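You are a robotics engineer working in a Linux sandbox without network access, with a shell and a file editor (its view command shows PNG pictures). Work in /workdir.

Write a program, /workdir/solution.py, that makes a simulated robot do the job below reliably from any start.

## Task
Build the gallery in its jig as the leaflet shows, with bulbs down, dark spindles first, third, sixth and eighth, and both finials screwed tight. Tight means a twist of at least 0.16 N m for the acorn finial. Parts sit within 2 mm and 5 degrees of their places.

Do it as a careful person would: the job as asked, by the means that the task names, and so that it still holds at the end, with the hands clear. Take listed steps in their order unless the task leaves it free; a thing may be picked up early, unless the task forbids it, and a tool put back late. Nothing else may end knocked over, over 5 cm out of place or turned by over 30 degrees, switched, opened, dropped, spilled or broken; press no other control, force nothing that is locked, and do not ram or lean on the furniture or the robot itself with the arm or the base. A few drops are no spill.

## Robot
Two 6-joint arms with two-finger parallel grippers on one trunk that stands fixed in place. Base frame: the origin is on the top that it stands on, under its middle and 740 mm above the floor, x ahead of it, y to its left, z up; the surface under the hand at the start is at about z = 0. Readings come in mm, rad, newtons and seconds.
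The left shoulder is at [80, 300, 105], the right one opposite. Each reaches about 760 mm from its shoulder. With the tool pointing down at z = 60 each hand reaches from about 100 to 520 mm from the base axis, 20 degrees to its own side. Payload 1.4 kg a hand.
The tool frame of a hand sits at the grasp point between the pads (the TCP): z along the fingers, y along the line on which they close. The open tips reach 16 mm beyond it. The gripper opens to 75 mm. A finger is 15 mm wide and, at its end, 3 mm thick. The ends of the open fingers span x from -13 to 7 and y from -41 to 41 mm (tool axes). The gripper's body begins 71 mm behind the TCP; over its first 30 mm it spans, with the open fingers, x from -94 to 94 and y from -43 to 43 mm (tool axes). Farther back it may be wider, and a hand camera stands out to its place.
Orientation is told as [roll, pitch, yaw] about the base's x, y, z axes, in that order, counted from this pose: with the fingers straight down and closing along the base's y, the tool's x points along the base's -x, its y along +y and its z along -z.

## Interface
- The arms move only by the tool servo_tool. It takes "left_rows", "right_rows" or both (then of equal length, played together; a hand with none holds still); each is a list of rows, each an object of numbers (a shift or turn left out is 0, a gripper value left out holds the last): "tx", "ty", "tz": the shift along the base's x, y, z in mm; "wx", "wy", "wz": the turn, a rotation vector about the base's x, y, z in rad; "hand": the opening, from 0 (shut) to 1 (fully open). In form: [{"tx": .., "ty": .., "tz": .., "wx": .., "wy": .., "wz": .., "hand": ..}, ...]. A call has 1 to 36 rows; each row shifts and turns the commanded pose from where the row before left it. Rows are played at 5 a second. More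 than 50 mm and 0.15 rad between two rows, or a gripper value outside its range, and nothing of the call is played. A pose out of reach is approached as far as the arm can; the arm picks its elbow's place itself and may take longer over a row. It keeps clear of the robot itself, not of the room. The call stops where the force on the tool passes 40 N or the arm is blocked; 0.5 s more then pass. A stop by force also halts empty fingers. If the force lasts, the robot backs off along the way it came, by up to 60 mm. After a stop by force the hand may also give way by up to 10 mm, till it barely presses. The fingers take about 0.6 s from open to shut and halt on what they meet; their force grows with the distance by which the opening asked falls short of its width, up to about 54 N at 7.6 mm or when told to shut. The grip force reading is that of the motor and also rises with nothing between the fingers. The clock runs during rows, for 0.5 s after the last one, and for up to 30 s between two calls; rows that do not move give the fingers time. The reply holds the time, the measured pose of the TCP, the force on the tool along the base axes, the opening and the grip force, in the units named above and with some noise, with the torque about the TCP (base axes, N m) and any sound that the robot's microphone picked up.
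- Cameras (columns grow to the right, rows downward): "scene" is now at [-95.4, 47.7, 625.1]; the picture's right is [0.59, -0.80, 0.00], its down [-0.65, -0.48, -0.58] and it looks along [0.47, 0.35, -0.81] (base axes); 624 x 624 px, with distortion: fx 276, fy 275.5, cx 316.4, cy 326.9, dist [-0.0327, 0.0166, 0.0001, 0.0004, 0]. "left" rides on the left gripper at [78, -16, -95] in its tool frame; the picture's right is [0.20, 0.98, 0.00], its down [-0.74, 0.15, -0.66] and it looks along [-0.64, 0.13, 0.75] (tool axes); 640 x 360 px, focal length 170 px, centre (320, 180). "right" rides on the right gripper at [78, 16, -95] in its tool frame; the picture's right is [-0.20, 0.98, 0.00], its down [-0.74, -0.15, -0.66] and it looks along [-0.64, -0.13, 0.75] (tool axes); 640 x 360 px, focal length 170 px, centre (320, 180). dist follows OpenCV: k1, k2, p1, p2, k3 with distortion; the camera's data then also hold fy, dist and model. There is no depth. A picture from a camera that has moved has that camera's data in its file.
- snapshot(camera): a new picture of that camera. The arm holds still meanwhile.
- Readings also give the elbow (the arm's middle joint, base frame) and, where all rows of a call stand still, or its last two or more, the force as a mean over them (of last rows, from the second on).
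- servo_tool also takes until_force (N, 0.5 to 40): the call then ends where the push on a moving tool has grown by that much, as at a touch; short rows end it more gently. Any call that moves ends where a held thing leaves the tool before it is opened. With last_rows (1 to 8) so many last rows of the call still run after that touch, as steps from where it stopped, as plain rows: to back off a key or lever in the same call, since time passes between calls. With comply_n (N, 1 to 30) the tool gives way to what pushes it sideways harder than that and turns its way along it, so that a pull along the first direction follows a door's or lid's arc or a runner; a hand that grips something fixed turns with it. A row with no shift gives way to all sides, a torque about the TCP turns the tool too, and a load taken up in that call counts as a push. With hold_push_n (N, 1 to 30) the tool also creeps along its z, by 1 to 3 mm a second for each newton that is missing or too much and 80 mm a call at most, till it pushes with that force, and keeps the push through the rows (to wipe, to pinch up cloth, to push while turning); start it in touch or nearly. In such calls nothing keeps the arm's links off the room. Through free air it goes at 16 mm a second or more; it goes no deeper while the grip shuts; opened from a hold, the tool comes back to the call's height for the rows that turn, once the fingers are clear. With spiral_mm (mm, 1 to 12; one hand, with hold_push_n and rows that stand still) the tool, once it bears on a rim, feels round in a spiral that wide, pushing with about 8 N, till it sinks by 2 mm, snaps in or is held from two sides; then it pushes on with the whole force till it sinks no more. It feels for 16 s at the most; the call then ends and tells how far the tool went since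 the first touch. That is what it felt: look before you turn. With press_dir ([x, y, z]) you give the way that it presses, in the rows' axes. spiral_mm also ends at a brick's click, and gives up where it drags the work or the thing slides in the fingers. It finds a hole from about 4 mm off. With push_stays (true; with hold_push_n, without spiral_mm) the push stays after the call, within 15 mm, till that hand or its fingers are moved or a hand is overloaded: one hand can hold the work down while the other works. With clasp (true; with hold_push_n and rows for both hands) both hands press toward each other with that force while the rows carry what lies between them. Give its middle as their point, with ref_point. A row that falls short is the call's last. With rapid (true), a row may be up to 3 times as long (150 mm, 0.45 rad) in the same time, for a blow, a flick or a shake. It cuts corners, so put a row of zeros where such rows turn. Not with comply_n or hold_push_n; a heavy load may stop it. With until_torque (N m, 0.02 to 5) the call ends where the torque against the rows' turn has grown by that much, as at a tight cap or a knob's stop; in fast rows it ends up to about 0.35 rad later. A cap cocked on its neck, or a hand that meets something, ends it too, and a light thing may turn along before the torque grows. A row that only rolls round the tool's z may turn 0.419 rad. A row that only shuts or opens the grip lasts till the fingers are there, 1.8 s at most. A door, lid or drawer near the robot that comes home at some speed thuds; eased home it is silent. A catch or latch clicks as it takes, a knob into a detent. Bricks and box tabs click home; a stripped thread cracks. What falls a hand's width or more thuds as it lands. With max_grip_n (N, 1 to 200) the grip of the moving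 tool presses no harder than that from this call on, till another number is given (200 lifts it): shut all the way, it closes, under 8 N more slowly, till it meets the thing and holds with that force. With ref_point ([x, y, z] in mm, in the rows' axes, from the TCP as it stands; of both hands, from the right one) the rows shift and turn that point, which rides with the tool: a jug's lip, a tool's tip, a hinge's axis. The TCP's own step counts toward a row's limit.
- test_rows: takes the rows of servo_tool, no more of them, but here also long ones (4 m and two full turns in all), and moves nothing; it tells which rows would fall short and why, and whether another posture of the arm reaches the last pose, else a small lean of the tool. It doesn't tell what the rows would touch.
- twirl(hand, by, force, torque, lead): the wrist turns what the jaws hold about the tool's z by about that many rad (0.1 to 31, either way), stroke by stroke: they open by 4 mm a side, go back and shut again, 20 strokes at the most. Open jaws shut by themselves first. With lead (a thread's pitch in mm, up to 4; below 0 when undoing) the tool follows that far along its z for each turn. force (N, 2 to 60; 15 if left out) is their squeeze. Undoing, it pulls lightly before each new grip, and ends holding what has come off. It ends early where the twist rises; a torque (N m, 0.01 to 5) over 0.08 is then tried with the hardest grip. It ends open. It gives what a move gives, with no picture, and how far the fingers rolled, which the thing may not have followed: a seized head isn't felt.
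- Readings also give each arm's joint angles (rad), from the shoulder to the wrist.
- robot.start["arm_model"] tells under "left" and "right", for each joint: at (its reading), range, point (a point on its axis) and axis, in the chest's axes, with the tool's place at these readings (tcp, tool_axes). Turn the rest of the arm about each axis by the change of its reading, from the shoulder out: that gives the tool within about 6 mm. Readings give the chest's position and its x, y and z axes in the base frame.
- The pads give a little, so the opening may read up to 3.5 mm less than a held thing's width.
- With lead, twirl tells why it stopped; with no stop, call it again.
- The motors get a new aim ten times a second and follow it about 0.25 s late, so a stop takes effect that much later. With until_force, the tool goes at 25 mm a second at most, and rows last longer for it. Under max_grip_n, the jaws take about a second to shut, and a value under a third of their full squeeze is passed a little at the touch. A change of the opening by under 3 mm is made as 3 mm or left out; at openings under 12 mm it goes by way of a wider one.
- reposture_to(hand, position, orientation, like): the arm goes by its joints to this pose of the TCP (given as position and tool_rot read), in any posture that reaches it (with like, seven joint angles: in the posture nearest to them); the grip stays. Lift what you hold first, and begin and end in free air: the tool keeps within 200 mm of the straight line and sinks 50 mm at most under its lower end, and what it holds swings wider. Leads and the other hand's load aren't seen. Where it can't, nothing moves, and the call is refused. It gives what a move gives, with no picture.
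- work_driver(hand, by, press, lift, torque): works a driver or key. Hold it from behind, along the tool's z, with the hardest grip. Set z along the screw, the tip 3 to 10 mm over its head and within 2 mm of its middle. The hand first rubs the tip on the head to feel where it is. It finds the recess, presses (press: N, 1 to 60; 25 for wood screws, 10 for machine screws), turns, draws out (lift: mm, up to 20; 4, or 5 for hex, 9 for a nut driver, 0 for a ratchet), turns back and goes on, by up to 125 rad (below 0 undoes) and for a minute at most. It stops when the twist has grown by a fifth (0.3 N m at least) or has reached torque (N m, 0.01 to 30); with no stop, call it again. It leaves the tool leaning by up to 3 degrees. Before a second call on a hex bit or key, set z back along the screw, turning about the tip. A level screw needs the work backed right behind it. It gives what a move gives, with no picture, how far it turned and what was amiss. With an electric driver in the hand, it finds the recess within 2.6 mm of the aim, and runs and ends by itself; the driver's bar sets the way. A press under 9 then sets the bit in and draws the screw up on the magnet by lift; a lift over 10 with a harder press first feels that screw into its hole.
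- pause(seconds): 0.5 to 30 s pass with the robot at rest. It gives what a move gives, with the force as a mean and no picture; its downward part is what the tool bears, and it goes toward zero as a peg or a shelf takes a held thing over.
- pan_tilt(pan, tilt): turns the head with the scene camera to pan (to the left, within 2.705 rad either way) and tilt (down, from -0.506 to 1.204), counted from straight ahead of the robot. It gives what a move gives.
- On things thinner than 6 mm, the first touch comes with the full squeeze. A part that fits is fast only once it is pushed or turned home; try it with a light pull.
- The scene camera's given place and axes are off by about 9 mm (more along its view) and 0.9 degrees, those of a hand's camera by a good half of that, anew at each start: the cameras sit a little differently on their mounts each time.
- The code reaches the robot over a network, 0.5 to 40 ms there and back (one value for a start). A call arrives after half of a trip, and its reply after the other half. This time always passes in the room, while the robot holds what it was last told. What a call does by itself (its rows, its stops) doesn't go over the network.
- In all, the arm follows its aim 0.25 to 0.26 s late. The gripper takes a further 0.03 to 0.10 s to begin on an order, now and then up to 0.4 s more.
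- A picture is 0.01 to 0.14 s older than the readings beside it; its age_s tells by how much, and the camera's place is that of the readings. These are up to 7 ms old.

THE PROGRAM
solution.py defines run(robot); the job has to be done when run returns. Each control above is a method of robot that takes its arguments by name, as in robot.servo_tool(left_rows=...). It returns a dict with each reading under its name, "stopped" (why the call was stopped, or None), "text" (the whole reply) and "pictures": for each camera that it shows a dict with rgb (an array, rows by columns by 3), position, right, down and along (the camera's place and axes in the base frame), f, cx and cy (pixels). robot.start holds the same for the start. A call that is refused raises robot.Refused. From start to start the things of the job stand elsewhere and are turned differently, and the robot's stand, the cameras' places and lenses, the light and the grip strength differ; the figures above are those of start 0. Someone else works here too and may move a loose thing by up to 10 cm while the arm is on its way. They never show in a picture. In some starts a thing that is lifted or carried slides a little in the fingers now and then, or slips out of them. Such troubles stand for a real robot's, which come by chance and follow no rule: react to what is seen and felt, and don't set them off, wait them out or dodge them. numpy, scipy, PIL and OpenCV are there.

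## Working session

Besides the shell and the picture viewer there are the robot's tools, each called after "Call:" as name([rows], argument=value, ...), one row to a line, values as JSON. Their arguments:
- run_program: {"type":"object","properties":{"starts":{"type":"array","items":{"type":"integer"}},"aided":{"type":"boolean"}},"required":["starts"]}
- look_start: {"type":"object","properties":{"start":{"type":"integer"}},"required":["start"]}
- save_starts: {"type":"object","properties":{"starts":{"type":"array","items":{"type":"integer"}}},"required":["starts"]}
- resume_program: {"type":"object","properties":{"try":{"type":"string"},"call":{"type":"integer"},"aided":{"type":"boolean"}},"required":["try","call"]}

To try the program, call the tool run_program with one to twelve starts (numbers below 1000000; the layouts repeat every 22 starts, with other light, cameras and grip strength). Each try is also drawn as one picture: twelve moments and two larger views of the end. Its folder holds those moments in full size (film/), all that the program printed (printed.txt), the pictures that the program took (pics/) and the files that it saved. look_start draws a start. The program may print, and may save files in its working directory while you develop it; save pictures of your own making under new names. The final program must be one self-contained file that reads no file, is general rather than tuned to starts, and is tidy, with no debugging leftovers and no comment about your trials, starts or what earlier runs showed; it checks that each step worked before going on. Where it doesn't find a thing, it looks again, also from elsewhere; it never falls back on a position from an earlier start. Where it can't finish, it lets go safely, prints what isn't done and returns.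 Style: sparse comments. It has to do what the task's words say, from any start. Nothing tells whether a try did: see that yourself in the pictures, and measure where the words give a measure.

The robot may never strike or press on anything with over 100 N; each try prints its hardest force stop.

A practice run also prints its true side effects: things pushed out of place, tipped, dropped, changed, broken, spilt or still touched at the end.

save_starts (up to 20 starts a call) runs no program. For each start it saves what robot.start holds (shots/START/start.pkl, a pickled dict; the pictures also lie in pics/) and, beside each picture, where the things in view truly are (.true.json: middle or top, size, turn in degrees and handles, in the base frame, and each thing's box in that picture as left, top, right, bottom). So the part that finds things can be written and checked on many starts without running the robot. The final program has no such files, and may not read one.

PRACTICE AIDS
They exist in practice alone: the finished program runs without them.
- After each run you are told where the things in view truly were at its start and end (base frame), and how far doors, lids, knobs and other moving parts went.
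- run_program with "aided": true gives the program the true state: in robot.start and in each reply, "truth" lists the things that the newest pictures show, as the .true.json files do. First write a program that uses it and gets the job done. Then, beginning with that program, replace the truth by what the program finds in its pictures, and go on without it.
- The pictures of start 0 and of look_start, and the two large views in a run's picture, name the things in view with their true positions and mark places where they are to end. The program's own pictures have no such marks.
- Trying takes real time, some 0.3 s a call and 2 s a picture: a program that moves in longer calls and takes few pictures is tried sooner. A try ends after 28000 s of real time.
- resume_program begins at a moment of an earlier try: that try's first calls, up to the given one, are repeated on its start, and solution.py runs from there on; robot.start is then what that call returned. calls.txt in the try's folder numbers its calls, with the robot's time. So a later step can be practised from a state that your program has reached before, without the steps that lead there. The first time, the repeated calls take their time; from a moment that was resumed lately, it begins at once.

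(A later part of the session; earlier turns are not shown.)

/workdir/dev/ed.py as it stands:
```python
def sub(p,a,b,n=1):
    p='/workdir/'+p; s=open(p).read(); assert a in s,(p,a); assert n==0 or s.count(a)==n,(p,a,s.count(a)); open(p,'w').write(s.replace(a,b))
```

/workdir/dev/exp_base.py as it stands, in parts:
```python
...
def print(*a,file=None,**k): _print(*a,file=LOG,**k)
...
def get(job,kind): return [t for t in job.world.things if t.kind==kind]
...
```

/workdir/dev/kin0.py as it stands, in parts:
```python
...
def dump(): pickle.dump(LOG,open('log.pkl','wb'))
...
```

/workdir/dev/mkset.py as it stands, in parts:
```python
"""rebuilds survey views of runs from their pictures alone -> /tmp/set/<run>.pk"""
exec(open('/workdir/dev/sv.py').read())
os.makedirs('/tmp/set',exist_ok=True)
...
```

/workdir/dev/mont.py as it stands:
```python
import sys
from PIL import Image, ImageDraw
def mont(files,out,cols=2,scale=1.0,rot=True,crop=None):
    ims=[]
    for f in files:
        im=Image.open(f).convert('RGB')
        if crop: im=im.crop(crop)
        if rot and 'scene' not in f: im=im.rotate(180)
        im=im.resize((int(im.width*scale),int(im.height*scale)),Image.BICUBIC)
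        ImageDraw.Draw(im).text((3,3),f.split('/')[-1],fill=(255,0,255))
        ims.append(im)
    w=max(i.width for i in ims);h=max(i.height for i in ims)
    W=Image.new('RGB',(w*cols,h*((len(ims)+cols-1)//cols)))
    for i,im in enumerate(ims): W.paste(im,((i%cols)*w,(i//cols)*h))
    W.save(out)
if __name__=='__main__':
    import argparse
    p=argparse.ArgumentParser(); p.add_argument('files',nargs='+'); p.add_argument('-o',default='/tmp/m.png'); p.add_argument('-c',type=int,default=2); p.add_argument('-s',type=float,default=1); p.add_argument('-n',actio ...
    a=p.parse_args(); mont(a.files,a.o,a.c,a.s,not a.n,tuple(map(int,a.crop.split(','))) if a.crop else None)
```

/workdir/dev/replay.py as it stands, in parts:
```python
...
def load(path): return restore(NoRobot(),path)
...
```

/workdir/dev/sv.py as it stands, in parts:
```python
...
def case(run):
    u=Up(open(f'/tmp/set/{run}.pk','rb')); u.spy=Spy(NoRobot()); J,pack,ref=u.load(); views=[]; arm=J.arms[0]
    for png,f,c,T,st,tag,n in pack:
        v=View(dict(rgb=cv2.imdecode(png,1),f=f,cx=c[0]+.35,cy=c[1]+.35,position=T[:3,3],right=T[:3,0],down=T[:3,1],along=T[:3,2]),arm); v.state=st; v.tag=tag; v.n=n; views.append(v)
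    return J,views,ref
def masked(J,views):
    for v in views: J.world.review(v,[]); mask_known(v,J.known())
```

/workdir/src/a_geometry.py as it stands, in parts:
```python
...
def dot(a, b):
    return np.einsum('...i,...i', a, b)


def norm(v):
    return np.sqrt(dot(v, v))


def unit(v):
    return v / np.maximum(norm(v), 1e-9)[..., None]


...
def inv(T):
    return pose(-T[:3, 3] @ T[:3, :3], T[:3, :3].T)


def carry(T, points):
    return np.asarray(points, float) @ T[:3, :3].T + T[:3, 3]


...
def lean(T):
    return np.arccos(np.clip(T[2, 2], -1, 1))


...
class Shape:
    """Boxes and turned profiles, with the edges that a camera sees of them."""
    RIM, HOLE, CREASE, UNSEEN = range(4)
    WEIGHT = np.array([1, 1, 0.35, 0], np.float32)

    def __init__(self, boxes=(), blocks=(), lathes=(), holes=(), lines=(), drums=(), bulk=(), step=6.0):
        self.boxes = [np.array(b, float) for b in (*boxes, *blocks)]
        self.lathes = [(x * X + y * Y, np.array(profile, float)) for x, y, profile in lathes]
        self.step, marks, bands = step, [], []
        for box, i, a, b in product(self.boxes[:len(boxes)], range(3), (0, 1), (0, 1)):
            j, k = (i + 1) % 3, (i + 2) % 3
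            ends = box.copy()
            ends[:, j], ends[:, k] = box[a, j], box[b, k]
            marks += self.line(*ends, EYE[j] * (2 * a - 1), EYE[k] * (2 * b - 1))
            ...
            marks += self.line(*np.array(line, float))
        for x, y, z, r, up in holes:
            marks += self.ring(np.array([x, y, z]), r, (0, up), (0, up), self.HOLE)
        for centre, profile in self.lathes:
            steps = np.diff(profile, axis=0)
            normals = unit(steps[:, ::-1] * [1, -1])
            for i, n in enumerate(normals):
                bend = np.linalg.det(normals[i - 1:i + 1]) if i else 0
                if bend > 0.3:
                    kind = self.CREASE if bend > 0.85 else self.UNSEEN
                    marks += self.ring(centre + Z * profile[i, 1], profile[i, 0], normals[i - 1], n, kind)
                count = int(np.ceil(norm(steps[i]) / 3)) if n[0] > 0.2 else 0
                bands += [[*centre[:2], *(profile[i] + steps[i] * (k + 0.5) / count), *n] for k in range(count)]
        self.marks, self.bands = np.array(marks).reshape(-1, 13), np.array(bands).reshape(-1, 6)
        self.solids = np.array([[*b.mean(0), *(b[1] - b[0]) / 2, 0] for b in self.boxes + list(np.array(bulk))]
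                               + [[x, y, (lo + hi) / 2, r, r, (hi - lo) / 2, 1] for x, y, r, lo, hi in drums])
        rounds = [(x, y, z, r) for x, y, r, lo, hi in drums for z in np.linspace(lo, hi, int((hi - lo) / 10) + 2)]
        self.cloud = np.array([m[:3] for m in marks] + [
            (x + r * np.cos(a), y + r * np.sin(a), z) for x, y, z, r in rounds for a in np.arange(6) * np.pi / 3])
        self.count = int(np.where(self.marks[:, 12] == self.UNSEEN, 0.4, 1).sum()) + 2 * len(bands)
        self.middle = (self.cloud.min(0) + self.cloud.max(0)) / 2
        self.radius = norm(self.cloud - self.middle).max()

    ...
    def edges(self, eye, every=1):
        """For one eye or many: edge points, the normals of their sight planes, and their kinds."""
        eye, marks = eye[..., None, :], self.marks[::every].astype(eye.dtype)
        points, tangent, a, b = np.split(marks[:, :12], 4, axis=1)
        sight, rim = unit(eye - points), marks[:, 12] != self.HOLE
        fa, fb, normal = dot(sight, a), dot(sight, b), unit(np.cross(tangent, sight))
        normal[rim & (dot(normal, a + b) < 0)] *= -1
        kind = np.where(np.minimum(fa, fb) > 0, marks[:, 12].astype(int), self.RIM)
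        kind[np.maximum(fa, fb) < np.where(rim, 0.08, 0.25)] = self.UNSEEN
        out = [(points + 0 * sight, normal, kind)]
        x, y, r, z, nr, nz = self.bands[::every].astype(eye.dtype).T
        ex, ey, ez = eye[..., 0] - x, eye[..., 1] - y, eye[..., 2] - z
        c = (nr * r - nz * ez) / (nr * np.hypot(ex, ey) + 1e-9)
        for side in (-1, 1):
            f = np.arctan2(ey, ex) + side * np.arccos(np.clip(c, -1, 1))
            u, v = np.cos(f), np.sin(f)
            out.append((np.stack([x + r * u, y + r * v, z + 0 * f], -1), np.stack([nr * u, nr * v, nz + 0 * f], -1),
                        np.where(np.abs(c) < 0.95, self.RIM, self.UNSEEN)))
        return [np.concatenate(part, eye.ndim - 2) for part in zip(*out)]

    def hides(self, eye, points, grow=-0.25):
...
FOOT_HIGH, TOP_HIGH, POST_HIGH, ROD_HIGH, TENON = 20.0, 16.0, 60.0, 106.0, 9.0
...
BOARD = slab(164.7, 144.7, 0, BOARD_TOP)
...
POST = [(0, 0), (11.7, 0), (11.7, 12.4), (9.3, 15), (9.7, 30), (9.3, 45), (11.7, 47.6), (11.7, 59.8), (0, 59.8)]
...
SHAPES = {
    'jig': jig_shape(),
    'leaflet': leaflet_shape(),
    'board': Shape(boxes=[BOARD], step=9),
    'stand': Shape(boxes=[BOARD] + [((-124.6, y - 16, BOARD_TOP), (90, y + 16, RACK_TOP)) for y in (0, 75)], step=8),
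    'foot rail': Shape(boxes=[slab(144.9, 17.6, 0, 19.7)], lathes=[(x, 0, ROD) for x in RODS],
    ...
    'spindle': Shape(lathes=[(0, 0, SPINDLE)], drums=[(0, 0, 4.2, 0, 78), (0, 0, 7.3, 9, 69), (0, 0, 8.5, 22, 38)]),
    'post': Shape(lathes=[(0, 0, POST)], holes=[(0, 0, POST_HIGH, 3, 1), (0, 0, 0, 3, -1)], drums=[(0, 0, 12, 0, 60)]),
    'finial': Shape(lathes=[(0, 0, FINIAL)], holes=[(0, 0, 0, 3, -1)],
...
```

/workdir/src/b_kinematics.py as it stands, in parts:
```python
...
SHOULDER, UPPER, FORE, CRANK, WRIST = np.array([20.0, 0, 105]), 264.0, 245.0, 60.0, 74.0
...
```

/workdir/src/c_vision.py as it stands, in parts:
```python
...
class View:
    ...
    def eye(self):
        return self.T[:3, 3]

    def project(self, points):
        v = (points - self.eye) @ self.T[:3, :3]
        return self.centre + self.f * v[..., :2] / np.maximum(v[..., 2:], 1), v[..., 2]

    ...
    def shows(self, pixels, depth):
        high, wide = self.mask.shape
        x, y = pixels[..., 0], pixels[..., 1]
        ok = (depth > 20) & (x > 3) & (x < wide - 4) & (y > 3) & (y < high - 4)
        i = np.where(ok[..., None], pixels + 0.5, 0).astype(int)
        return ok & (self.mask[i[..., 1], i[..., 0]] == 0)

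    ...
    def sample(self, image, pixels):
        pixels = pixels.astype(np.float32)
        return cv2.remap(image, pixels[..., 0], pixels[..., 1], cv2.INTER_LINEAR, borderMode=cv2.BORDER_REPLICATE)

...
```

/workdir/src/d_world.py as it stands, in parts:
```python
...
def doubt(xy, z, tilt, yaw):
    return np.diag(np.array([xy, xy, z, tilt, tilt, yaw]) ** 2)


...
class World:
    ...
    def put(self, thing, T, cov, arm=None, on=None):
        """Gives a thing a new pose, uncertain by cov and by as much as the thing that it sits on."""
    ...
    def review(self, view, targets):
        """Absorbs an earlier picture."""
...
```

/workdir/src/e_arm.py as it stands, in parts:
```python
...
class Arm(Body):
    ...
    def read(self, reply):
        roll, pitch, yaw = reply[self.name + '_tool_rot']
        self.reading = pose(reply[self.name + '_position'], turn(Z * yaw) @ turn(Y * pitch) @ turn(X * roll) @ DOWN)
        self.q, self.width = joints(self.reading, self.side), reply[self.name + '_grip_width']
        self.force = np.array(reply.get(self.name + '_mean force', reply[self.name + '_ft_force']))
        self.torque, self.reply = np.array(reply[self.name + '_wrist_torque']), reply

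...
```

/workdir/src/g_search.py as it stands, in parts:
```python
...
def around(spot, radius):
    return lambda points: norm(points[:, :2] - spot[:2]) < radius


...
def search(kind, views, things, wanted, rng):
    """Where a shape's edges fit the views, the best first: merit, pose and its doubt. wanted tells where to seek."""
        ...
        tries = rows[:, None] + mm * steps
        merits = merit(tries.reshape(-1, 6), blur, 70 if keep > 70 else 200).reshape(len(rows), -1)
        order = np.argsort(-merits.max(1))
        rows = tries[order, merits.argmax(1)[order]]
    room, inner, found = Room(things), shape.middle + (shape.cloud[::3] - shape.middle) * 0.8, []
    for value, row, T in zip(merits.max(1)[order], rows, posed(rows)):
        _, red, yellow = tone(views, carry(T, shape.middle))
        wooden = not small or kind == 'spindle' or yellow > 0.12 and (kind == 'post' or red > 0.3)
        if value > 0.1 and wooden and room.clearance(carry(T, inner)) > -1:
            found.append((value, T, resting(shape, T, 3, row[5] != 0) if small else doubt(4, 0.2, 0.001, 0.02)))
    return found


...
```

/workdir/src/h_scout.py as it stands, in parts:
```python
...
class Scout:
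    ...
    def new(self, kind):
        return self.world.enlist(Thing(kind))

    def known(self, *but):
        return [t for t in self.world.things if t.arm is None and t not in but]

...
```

View /tmp/m.png

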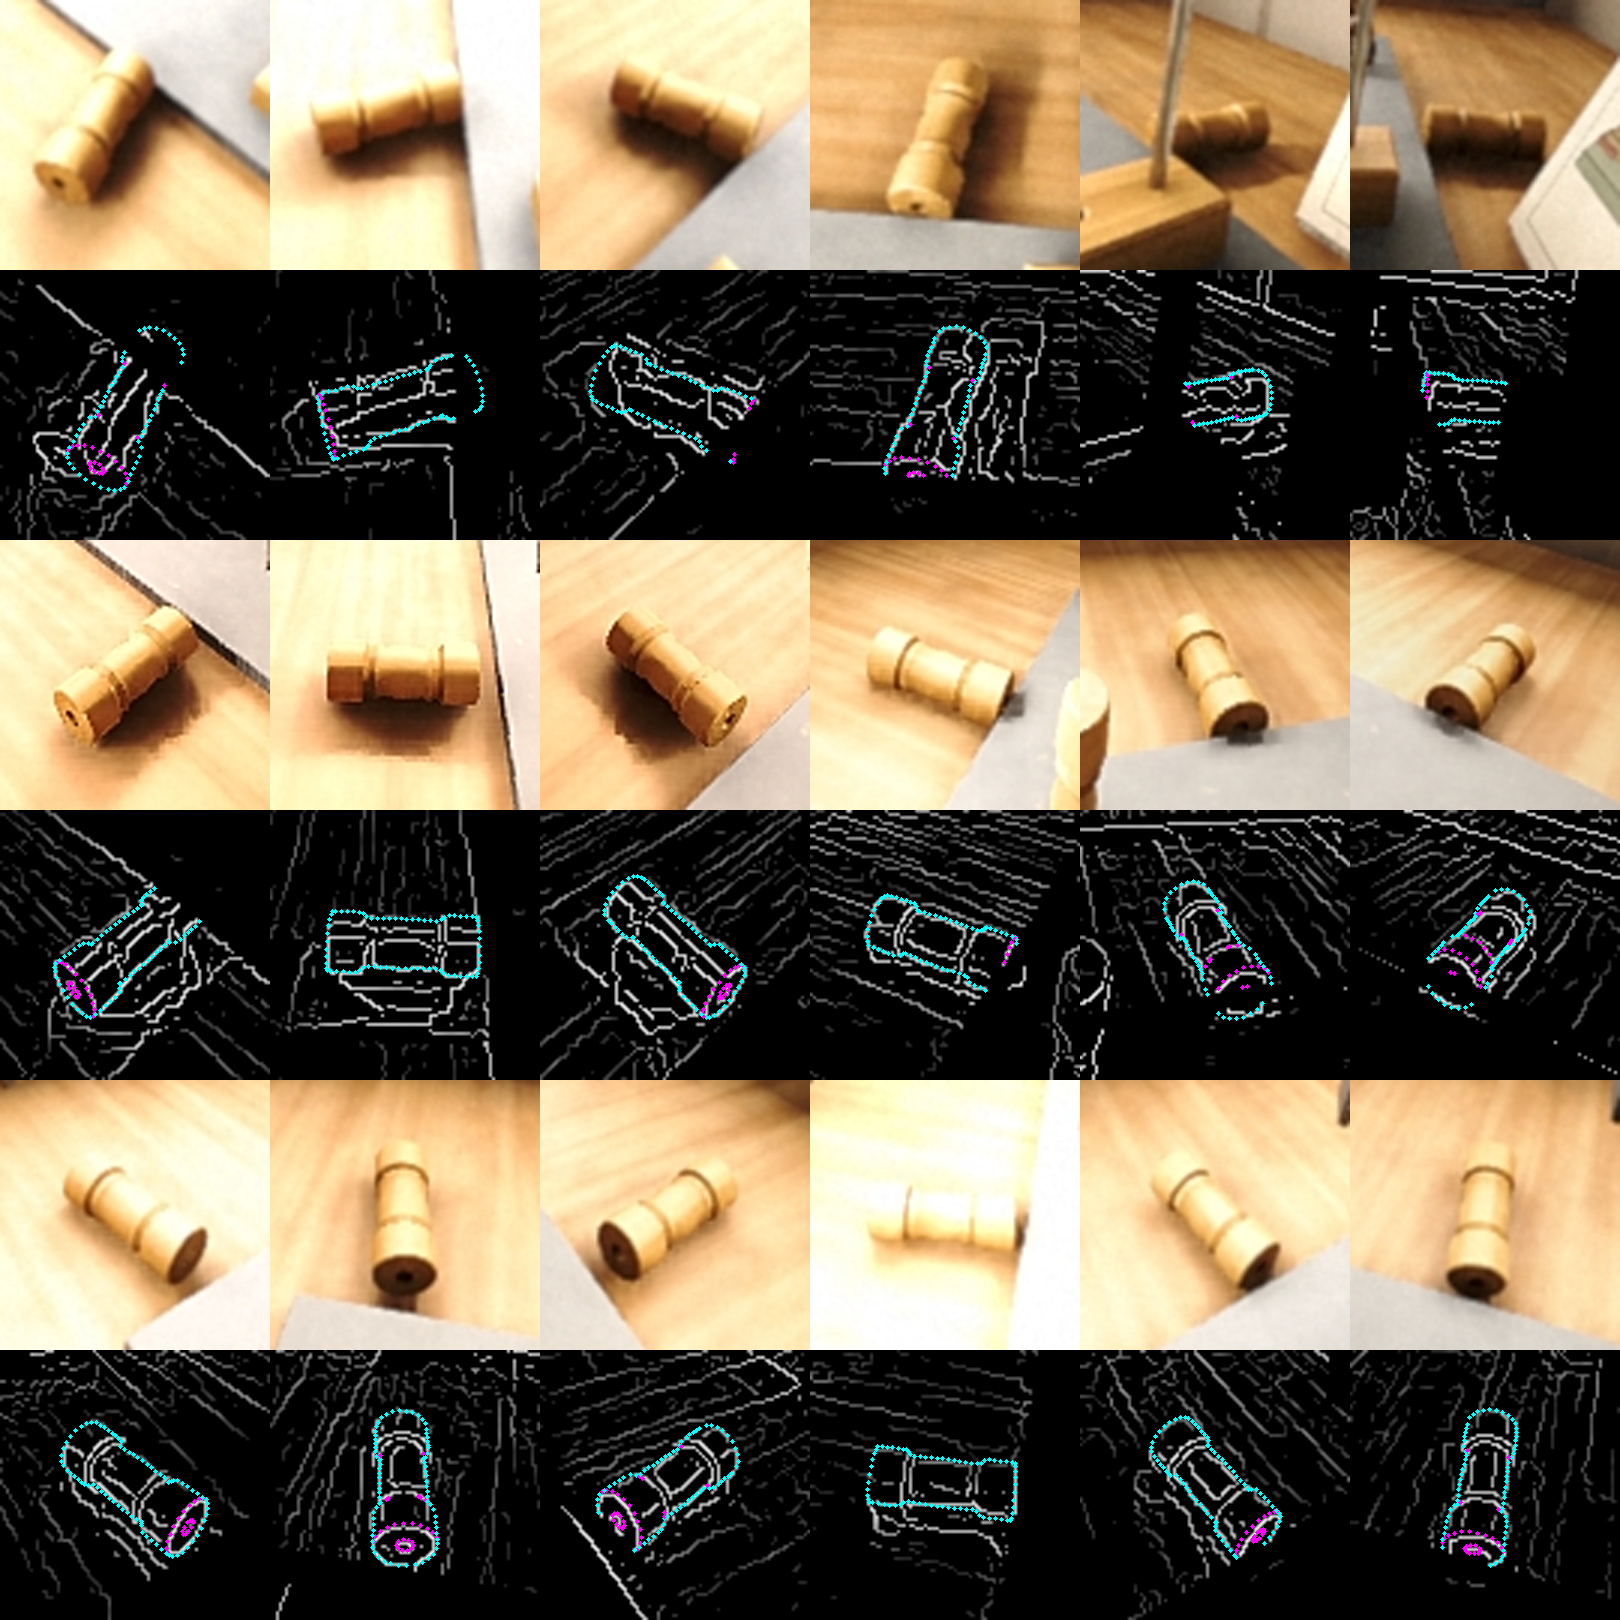

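```bash
cd /workdir; cp -r src /tmp/src_before; python - <<'E'
exec(open('/workdir/dev/ed.py').read())
sub('src/a_geometry.py',"""    RIM, HOLE, CREASE, UNSEEN = range(4)
    WEIGHT = np.array([1, 1, 0.35, 0], np.float32)

    def __init__(self, boxes=(), blocks=(), lathes=(), holes=(), lines=(), drums=(), bulk=(), step=6.0):""","""    RIM, HOLE, CREASE, SHOULDER, FOLD, UNSEEN = range(6)
    WEIGHT = np.array([1, 1, 0.35, 1, 1, 0], np.float32)

    def __init__(self, boxes=(), blocks=(), lathes=(), holes=(), lines=(), drums=(), bulk=(), step=6.0, collars=False):""")
sub('src/a_geometry.py',"""                if bend > 0.3:
                    kind = self.CREASE if bend > 0.85 else self.UNSEEN
""","""                if bend > 0.3 or collars and bend < -0.3:
                    kind = self.CREASE if bend > 0.85 else self.FOLD if bend < 0 else self.SHOULDER if collars else self.UNSEEN
""")
sub('src/a_geometry.py',"""        self.count = int(np.where(self.marks[:, 12] == self.UNSEEN, 0.4, 1).sum())""","""        self.count = int(np.where(self.marks[:, 12] > self.CREASE, 0.4, 1).sum())""")
sub('src/a_geometry.py',"""        kind[np.maximum(fa, fb) < np.where(rim, 0.08, 0.25)] = self.UNSEEN
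""","""        facing = np.where(marks[:, 12] == self.FOLD, np.minimum(fa, fb), np.maximum(fa, fb))
        kind[facing < np.where(rim, 0.08, 0.25)] = self.UNSEEN
""")
sub('src/a_geometry.py',"""holes=[(0, 0, POST_HIGH, 3, 1), (0, 0, 0, 3, -1)], drums=[(0, 0, 12, 0, 60)]),""","""holes=[(0, 0, POST_HIGH, 3, 1), (0, 0, 0, 3, -1)], drums=[(0, 0, 12, 0, 60)],
                  collars=True),""")
E
cat > /tmp/s5.py <<'E'
exec(open('/workdir/dev/sv.py').read())
W=eval(sys.argv[1]); Shape.WEIGHT[:]=W
def near_board(J,m=130):
    b=get(J,'board')[0]; return lambda p:(np.abs(carry(inv(b.T),p[:,:3]*[1,1,0])[:,:2])<np.array(BOARD[1][:2])+m).all(1)
for run in sorted(os.path.basename(f)[:-3] for f in glob.glob('/tmp/set/*.pk')):
    J,views,ref=case(run); T0=[T for T in ref['post'] if lean(T)>1][0]; c=carry(T0,SHAPES['post'].middle); rng=np.random.default_rng(0)
    for k in ref:
        for T in ref[k]:
            if T is not T0: J.world.put(J.new(k),T,doubt(1,1,.01,.01))
    masked(J,views); out=run
    for vs,w,tol in (([v for v in views if v.tag!='close'],near_board(J),25),(views,around(c,35),6)):
        res=[(m,norm(carry(T,SHAPES['post'].middle)-c)) for m,T,_ in search('post',vs,J.known(),w,rng)]
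        out+='   right %.3f wrong %.3f (best at %3.0f)'%(max([m for m,d in res if d<tol]+[0]),max([m for m,d in res if d>=tol]+[0]),res[0][1])
    print(out,flush=True)
E
export OMP_NUM_THREADS=1 OPENBLAS_NUM_THREADS=1
(python /tmp/s5.py "[1,1,.35,0,0,0]" > /tmp/a.txt 2>&1 &
python /tmp/s5.py "[1,1,.35,1,1,0]" > /tmp/b.txt 2>&1; wait); cat /tmp/a.txt; echo; cat /tmp/b.txt
```

```text
029_start46   right 0.318 wrong 0.235 (best at   1)   right 0.335 wrong 0.185 (best at   1)
029_start51   right 0.281 wrong 0.246 (best at   2)   right 0.307 wrong 0.286 (best at   3)
030_start45   right 0.270 wrong 0.227 (best at   1)   right 0.284 wrong 0.202 (best at   1)
030_start48   right 0.259 wrong 0.220 (best at  13)   right 0.322 wrong 0.270 (best at   1)
033_start54   right 0.309 wrong 0.218 (best at   1)   right 0.336 wrong 0.232 (best at   1)
034_start62   right 0.302 wrong 0.239 (best at   0)   right 0.310 wrong 0.218 (best at   0)
036_start106   right 0.242 wrong 0.229 (best at   1)   right 0.251 wrong 0.225 (best at   1)
037_start111   right 0.000 wrong 0.241 (best at 150)   right 0.000 wrong 0.174 (best at  41)
037_start112   right 0.263 wrong 0.261 (best at   1)   right 0.270 wrong 0.176 (best at   1)
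037_start114   right 0.244 wrong 0.221 (best at  13)   right 0.250 wrong 0.256 (best at  13)
037_start117   right 0.283 wrong 0.218 (best at  16)   right 0.292 wrong 0.286 (best at   2)
037_start120   right 0.217 wrong 0.210 (best at  15)   right 0.203 wrong 0.219 (best at  15)

029_start46   right 0.327 wrong 0.194 (best at   1)   right 0.344 wrong 0.197 (best at   1)
029_start51   right 0.297 wrong 0.000 (best at   3)   right 0.332 wrong 0.290 (best at   2)
030_start45   right 0.279 wrong 0.167 (best at   1)   right 0.301 wrong 0.199 (best at   1)
030_start48   right 0.197 wrong 0.162 (best at  13)   right 0.240 wrong 0.208 (best at   1)
033_start54   right 0.259 wrong 0.185 (best at   1)   right 0.264 wrong 0.184 (best at   1)
034_start62   right 0.254 wrong 0.205 (best at   2)   right 0.258 wrong 0.191 (best at   0)
036_start106   right 0.207 wrong 0.200 (best at   3)   right 0.201 wrong 0.181 (best at   1)
037_start111   right 0.000 wrong 0.190 (best at 220)   right 0.000 wrong 0.166 (best at  22)
037_start112   right 0.266 wrong 0.202 (best at   1)   right 0.279 wrong 0.196 (best at   2)
037_start114   right 0.182 wrong 0.145 (best at  13)   right 0.186 wrong 0.191 (best at  13)
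037_start117   right 0.306 wrong 0.000 (best at   3)   right 0.323 wrong 0.292 (best at   2)
037_start120   right 0.168 wrong 0.225 (best at 404)   right 0.154 wrong 0.169 (best at  13)
```

```bash
cd /workdir; cp /tmp/src_before/a_geometry.py src/; cat > /tmp/s6.py <<'E'
exec(open('/workdir/dev/sv.py').read())
def near_board(J,m=130):
    b=get(J,'board')[0]; return lambda p:(np.abs(carry(inv(b.T),p[:,:3]*[1,1,0])[:,:2])<np.array(BOARD[1][:2])+m).all(1)
import re
src=open('/workdir/src/g_search.py').read(); exec(re.search(r'def search.*?\n\n\n',src,re.S)[0].replace('value > 0.1 and wooden','value > 0.08'))
for run in sys.argv[1:]:
    J,views,ref=case(run); T0=[T for T in ref['post'] if lean(T)>1][0]; c=carry(T0,SHAPES['post'].middle); rng=np.random.default_rng(0)
    for k in ref:
        for T in ref[k]:
            if T is not T0: J.world.put(J.new(k),T,doubt(1,1,.01,.01))
    masked(J,views); out=[]
    for vs,w in (([v for v in views if v.tag!='close'],near_board(J)),(views,around(c,35)),([v for v in views if v.tag!='close'],on_table)):
        out.append([(m,T) for m,T,_ in search('post',vs,J.known(),w,rng)])
    pickle.dump((c,out),open(f'/tmp/set/{run}.cand','wb'))
    print(run,[(round(m,2),int(norm(carry(T,SHAPES['post'].middle)-c))) for m,T in out[1][:5]],flush=True)
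E
export OMP_NUM_THREADS=1 OPENBLAS_NUM_THREADS=1
(python /tmp/s6.py 037_start120 037_start111 037_start114 037_start112 037_start117 036_start106 > /tmp/a.txt 2>&1 &
python /tmp/s6.py 034_start62 033_start54 030_start45 030_start48 029_start46 029_start51 > /tmp/b.txt 2>&1; wait); cat /tmp/a.txt /tmp/b.txt | sed 's/np.float64//g'
cat > /tmp/s7.py <<'E'
exec(open('/workdir/dev/sv.py').read())
def skin(profile):
    profile=np.array(profile,float); out=[]
    for a,b in zip(profile,profile[1:]):
        n=unit((b-a)[::-1]*[1,-1]); cnt=int(np.ceil(norm(b-a)/2))
        for k in range(cnt):
            r,z=a+(b-a)*(k+.5)/cnt
            if r>4:
                for f in np.arange(20)*np.pi/10: out.append((r*np.cos(f),r*np.sin(f),z,n[0]*np.cos(f),n[0]*np.sin(f),n[1]))
    return np.array(out)
SK=skin(POST)
def scores(T,views):
    P,N=carry(T,SK[:,:3]),SK[:,3:]@T[:3,:3].T; V=[];I=[];K=[];W=[]
    for k,v in enumerate(views):
        px,d=v.project(P); face=dot(unit(v.eye-P),N); ok=v.shows(px,d)&(face>.2)
        if ok.sum()>50:
            i=np.nonzero(ok)[0]; i=i[~SHAPES['post'].hides(carry(inv(T),v.eye),SK[i,:3])]
            V.append(np.log(v.sample(v.tones,px[i][None])[0,:,0])); I.append(i); K.append(np.full(len(i),len(K))); W.append(face[i]*(200/norm(v.eye-P[0]))**2)
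    if len(V)<2: return np.zeros(4)
    V,I,K,W=map(np.concatenate,(V,I,K,W)); w=np.sqrt(W); G=np.eye(K.max()+1)[K]; n=N[I]
    def res(A): return (((V-A@np.linalg.lstsq(A*w[:,None],V*w,rcond=None)[0])*w)**2).sum()/W.sum()
    r0=res(G); r1=res(np.c_[G,n]); r2=res(np.c_[G,n,n*n,n*np.roll(n,1,1)])
    e=1e-3
    return np.array([np.sqrt(r0),1-(r1+e)/(r0+e),1-(r2+e)/(r0+e),np.sqrt(r2)])
if __name__=='__main__':
  for run in sorted(os.path.basename(f)[:-3] for f in glob.glob('/tmp/set/*.pk')):
    J,views,ref=case(run); c,out=pickle.load(open(f'/tmp/set/{run}.cand','rb'))
    for v in views: J.world.review(v,[])
    print(run)
    for name,vs,cands in (('far',[v for v in views if v.tag!='close'],out[0]+out[2]),('close',views,out[1])):
        rows=[]; seen=[]
        for m,T in cands:
            p=carry(T,SHAPES['post'].middle)
            if all(norm(p-q)>5 for q in seen): seen.append(p); s=scores(T,vs); rows.append((s[2],'%.0f:%.2f/%.2f/%.2f/%.2f'%(norm(p-c),m,s[0],s[1],s[2])))
        print('  ',name,'  '.join(r for _,r in sorted(rows)[::-1][:5]))
E
python /tmp/s7.py
```

```text
037_start120 [((0.23), 14), ((0.22), 14), ((0.2), 1), ((0.2), 25), ((0.17), 29)]
037_start111 [((0.2), 5), ((0.2), 7), ((0.2), 63), ((0.2), 9), ((0.19), 59)]
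037_start114 [((0.26), 13), ((0.26), 0), ((0.25), 12), ((0.25), 13), ((0.25), 0)]
037_start112 [((0.27), 1), ((0.27), 1), ((0.24), 1), ((0.21), 2), ((0.19), 20)]
037_start117 [((0.29), 2), ((0.29), 2), ((0.28), 15), ((0.28), 15), ((0.25), 1)]
036_start106 [((0.26), 0), ((0.25), 0), ((0.23), 1), ((0.23), 9), ((0.22), 25)]
034_start62 [((0.31), 0), ((0.31), 0), ((0.28), 1), ((0.22), 25), ((0.22), 25)]
033_start54 [((0.34), 0), ((0.33), 0), ((0.23), 22), ((0.23), 22), ((0.23), 11)]
030_start45 [((0.28), 1), ((0.28), 1), ((0.27), 3), ((0.26), 2), ((0.21), 10)]
030_start48 [((0.32), 0), ((0.32), 1), ((0.27), 13), ((0.27), 1), ((0.27), 13)]
029_start46 [((0.33), 0), ((0.33), 0), ((0.28), 1), ((0.19), 16), ((0.18), 12)]
029_start51 [((0.31), 2), ((0.3), 2), ((0.29), 13), ((0.28), 14), ((0.26), 14)]
029_start46
   far 1:0.32/0.32/0.73/0.76  238:0.28/0.11/0.68/0.71  248:0.26/0.11/0.69/0.71  221:0.28/0.11/0.64/0.70  221:0.26/0.10/0.65/0.67
   close 1:0.33/0.32/0.75/0.80  22:0.15/0.15/0.35/0.37  32:0.18/0.10/0.18/0.23  19:0.17/0.11/0.19/0.23  31:0.16/0.33/0.10/0.23
029_start51
   far 2:0.28/0.38/0.74/0.78  310:0.22/0.11/0.68/0.68  342:0.22/0.07/0.60/0.60  328:0.21/0.10/0.55/0.57  389:0.21/0.09/0.55/0.56
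   close 2:0.31/0.38/0.81/0.85  8:0.17/0.38/0.59/0.65  21:0.14/0.14/0.18/0.26  24:0.17/0.14/0.17/0.22  13:0.16/0.16/0.09/0.20
030_start45
   far 155:0.21/0.11/0.78/0.78  138:0.21/0.12/0.72/0.72  186:0.23/0.10/0.69/0.70  175:0.21/0.11/0.67/0.69  254:0.20/0.09/0.67/0.67
   close 1:0.28/0.34/0.62/0.65  10:0.21/0.29/0.26/0.28  25:0.19/0.14/0.13/0.19  24:0.14/0.14/0.13/0.17  14:0.16/0.17/0.04/0.13
030_start48
   far 1:0.25/0.40/0.88/0.89  253:0.21/0.14/0.80/0.81  384:0.20/0.12/0.75/0.75  619:0.25/0.08/0.48/0.51  617:0.25/0.08/0.48/0.50
   close 1:0.32/0.40/0.90/0.92  6:0.18/0.42/0.76/0.77  32:0.13/0.47/0.34/0.44  22:0.18/0.42/0.27/0.29  17:0.20/0.37/0.17/0.24
033_start54
   far 1:0.32/0.35/0.88/0.89  321:0.20/0.12/0.76/0.76  605:0.31/0.22/0.72/0.76  241:0.20/0.13/0.68/0.70  240:0.19/0.13/0.66/0.69
   close 1:0.34/0.36/0.87/0.89  14:0.18/0.38/0.49/0.52  22:0.23/0.41/0.29/0.30  24:0.20/0.47/0.21/0.29  25:0.22/0.41/0.26/0.29
034_start62
   far 0:0.30/0.29/0.83/0.85  528:0.22/0.13/0.80/0.81  397:0.21/0.13/0.76/0.77  541:0.21/0.13/0.75/0.76  322:0.21/0.11/0.75/0.75
   close 0:0.31/0.32/0.82/0.83  8:0.22/0.31/0.71/0.74  11:0.21/0.33/0.48/0.49  31:0.16/0.37/0.30/0.39  20:0.18/0.34/0.29/0.32
036_start106
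   far 530:0.23/0.14/0.81/0.82  393:0.22/0.13/0.80/0.81  1:0.25/0.28/0.78/0.79  568:0.20/0.12/0.67/0.70  6:0.22/0.29/0.65/0.67
   close 1:0.26/0.31/0.80/0.81  10:0.23/0.29/0.69/0.72  15:0.15/0.31/0.55/0.57  12:0.21/0.33/0.51/0.53  25:0.20/0.34/0.30/0.35
037_start111
   far 170:0.20/0.11/0.84/0.84  166:0.20/0.10/0.83/0.83  152:0.21/0.11/0.80/0.80  151:0.24/0.10/0.79/0.80  183:0.23/0.11/0.74/0.75
   close 64:0.20/0.12/0.66/0.67  39:0.17/0.10/0.60/0.61  60:0.19/0.12/0.57/0.59  40:0.15/0.10/0.56/0.56  6:0.20/0.20/0.37/0.41
037_start112
   far 228:0.25/0.11/0.75/0.77  237:0.25/0.11/0.71/0.74  216:0.26/0.09/0.72/0.73  1:0.26/0.30/0.67/0.72  232:0.25/0.11/0.68/0.71
   close 1:0.27/0.31/0.70/0.77  9:0.16/0.16/0.17/0.20  19:0.18/0.25/0.18/0.19  32:0.15/0.08/0.13/0.17  20:0.19/0.14/0.06/0.11
037_start114
   far 1:0.20/0.38/0.85/0.87  413:0.19/0.11/0.83/0.83  255:0.18/0.15/0.81/0.82  248:0.20/0.15/0.78/0.79  245:0.19/0.14/0.77/0.78
   close 1:0.26/0.41/0.89/0.90  19:0.15/0.44/0.06/0.23  13:0.26/0.38/0.18/0.20  24:0.15/0.43/0.02/0.03
037_start117
   far 2:0.27/0.38/0.76/0.83  1077:0.25/0.05/0.44/0.47  1100:0.26/0.05/0.44/0.46  1264:0.29/0.06/0.30/0.36  1270:0.26/0.08/0.29/0.33
   close 2:0.29/0.38/0.81/0.85  11:0.18/0.16/0.04/0.20  26:0.16/0.14/0.12/0.18  21:0.15/0.13/0.12/0.18  24:0.16/0.11/0.07/0.15
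037_start120
   far 1:0.20/0.34/0.88/0.89  408:0.19/0.18/0.55/0.57  415:0.20/0.19/0.52/0.54  403:0.23/0.20/0.34/0.37  985:0.23/0.04/0.28/0.30
   close 2:0.20/0.34/0.87/0.88  25:0.20/0.38/0.22/0.26  25:0.16/0.47/0.05/0.24  21:0.14/0.44/0.06/0.23  31:0.14/0.41/0.14/0.21
```

```bash
cd /workdir; grep -n -B4 -A3 "\[142\] stopped" runs/037_start111/log.txt | cut -c1-260; awk '$1>=139 && $1<=143 {print $1,$2,$9,$10,$11,$12,$13,$14}' runs/037_start111/q.txt; ls runs/037_start111/pics | grep right.png; for r in 037_start112 037_start114 037_start117 036_start106; do grep -A7 -E "PLAN post.*lean (8|9)[0-9]" runs/$r/log.txt | grep -E "look|also" | grep -oE "\*?po[0-9]+" | tr '\n' ' '; echo; done; f=$(ls runs/037_start111/pics/*_right.png | tail -n +2 | head -12 | tail -6); python dev/mont.py $f -c 2 -s 1
```

```text
57-PICK post [ 588. -377.   12.] axis [-0.97 -0.23  0.  ] lean 90 rating 0.58 76 57 66 65 67 35 53 53 61 8.7s
58-PICK post [ 699. -329.   12.] axis [0.19 0.98 0.  ] lean 90 rating 0.47 54 32 61 5.3s
59-  look 31 [139] t461 [0. 0. 0. 0. 0. 0.]  
60-  look 32 [141] t463 [0. 0. 0. 0. 0. 0.]  
61:  [142] stopped: stopped in row 9 (right hand): the force on the tool passed its limit at 43 N (the readings are from after the stop); the commanded pose is now the measured one
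62-  [142] stops so far: 1, the hardest at 43 N
63-PICK post [ 701. -303.   12.] axis [0.16 0.99 0.  ] lean 90 rating 0.49 61 38 54 47 51 5.1s
64-PICK post [697. -98.  12.] axis [ 0.16 -0.99  0.  ] lean 90 rating 0.48 65 52 49 56 34 6.4s
140.00000 -1.00000 -0.04432 0.76857 0.90785 0.76863 1.58093 0.05039
143.00000 -1.00000 0.64697 1.05265 0.46409 1.06612 2.41324 0.91179
000_right.png
138_right.png
141_right.png
143_right.png
145_right.png
147_right.png
149_right.png
151_right.png
154_right.png
156_right.png
158_right.png
160_right.png
162_right.png
166_right.png
168_right.png
170_right.png
po73 po80 po75 *po91 po69 *po87 
po78 po79 *po64 *po64 *po62 *po62 *po61 
po83 po82 *po91 po67 *po91 
po69 po70 po76 *po90 po73 po84 
```

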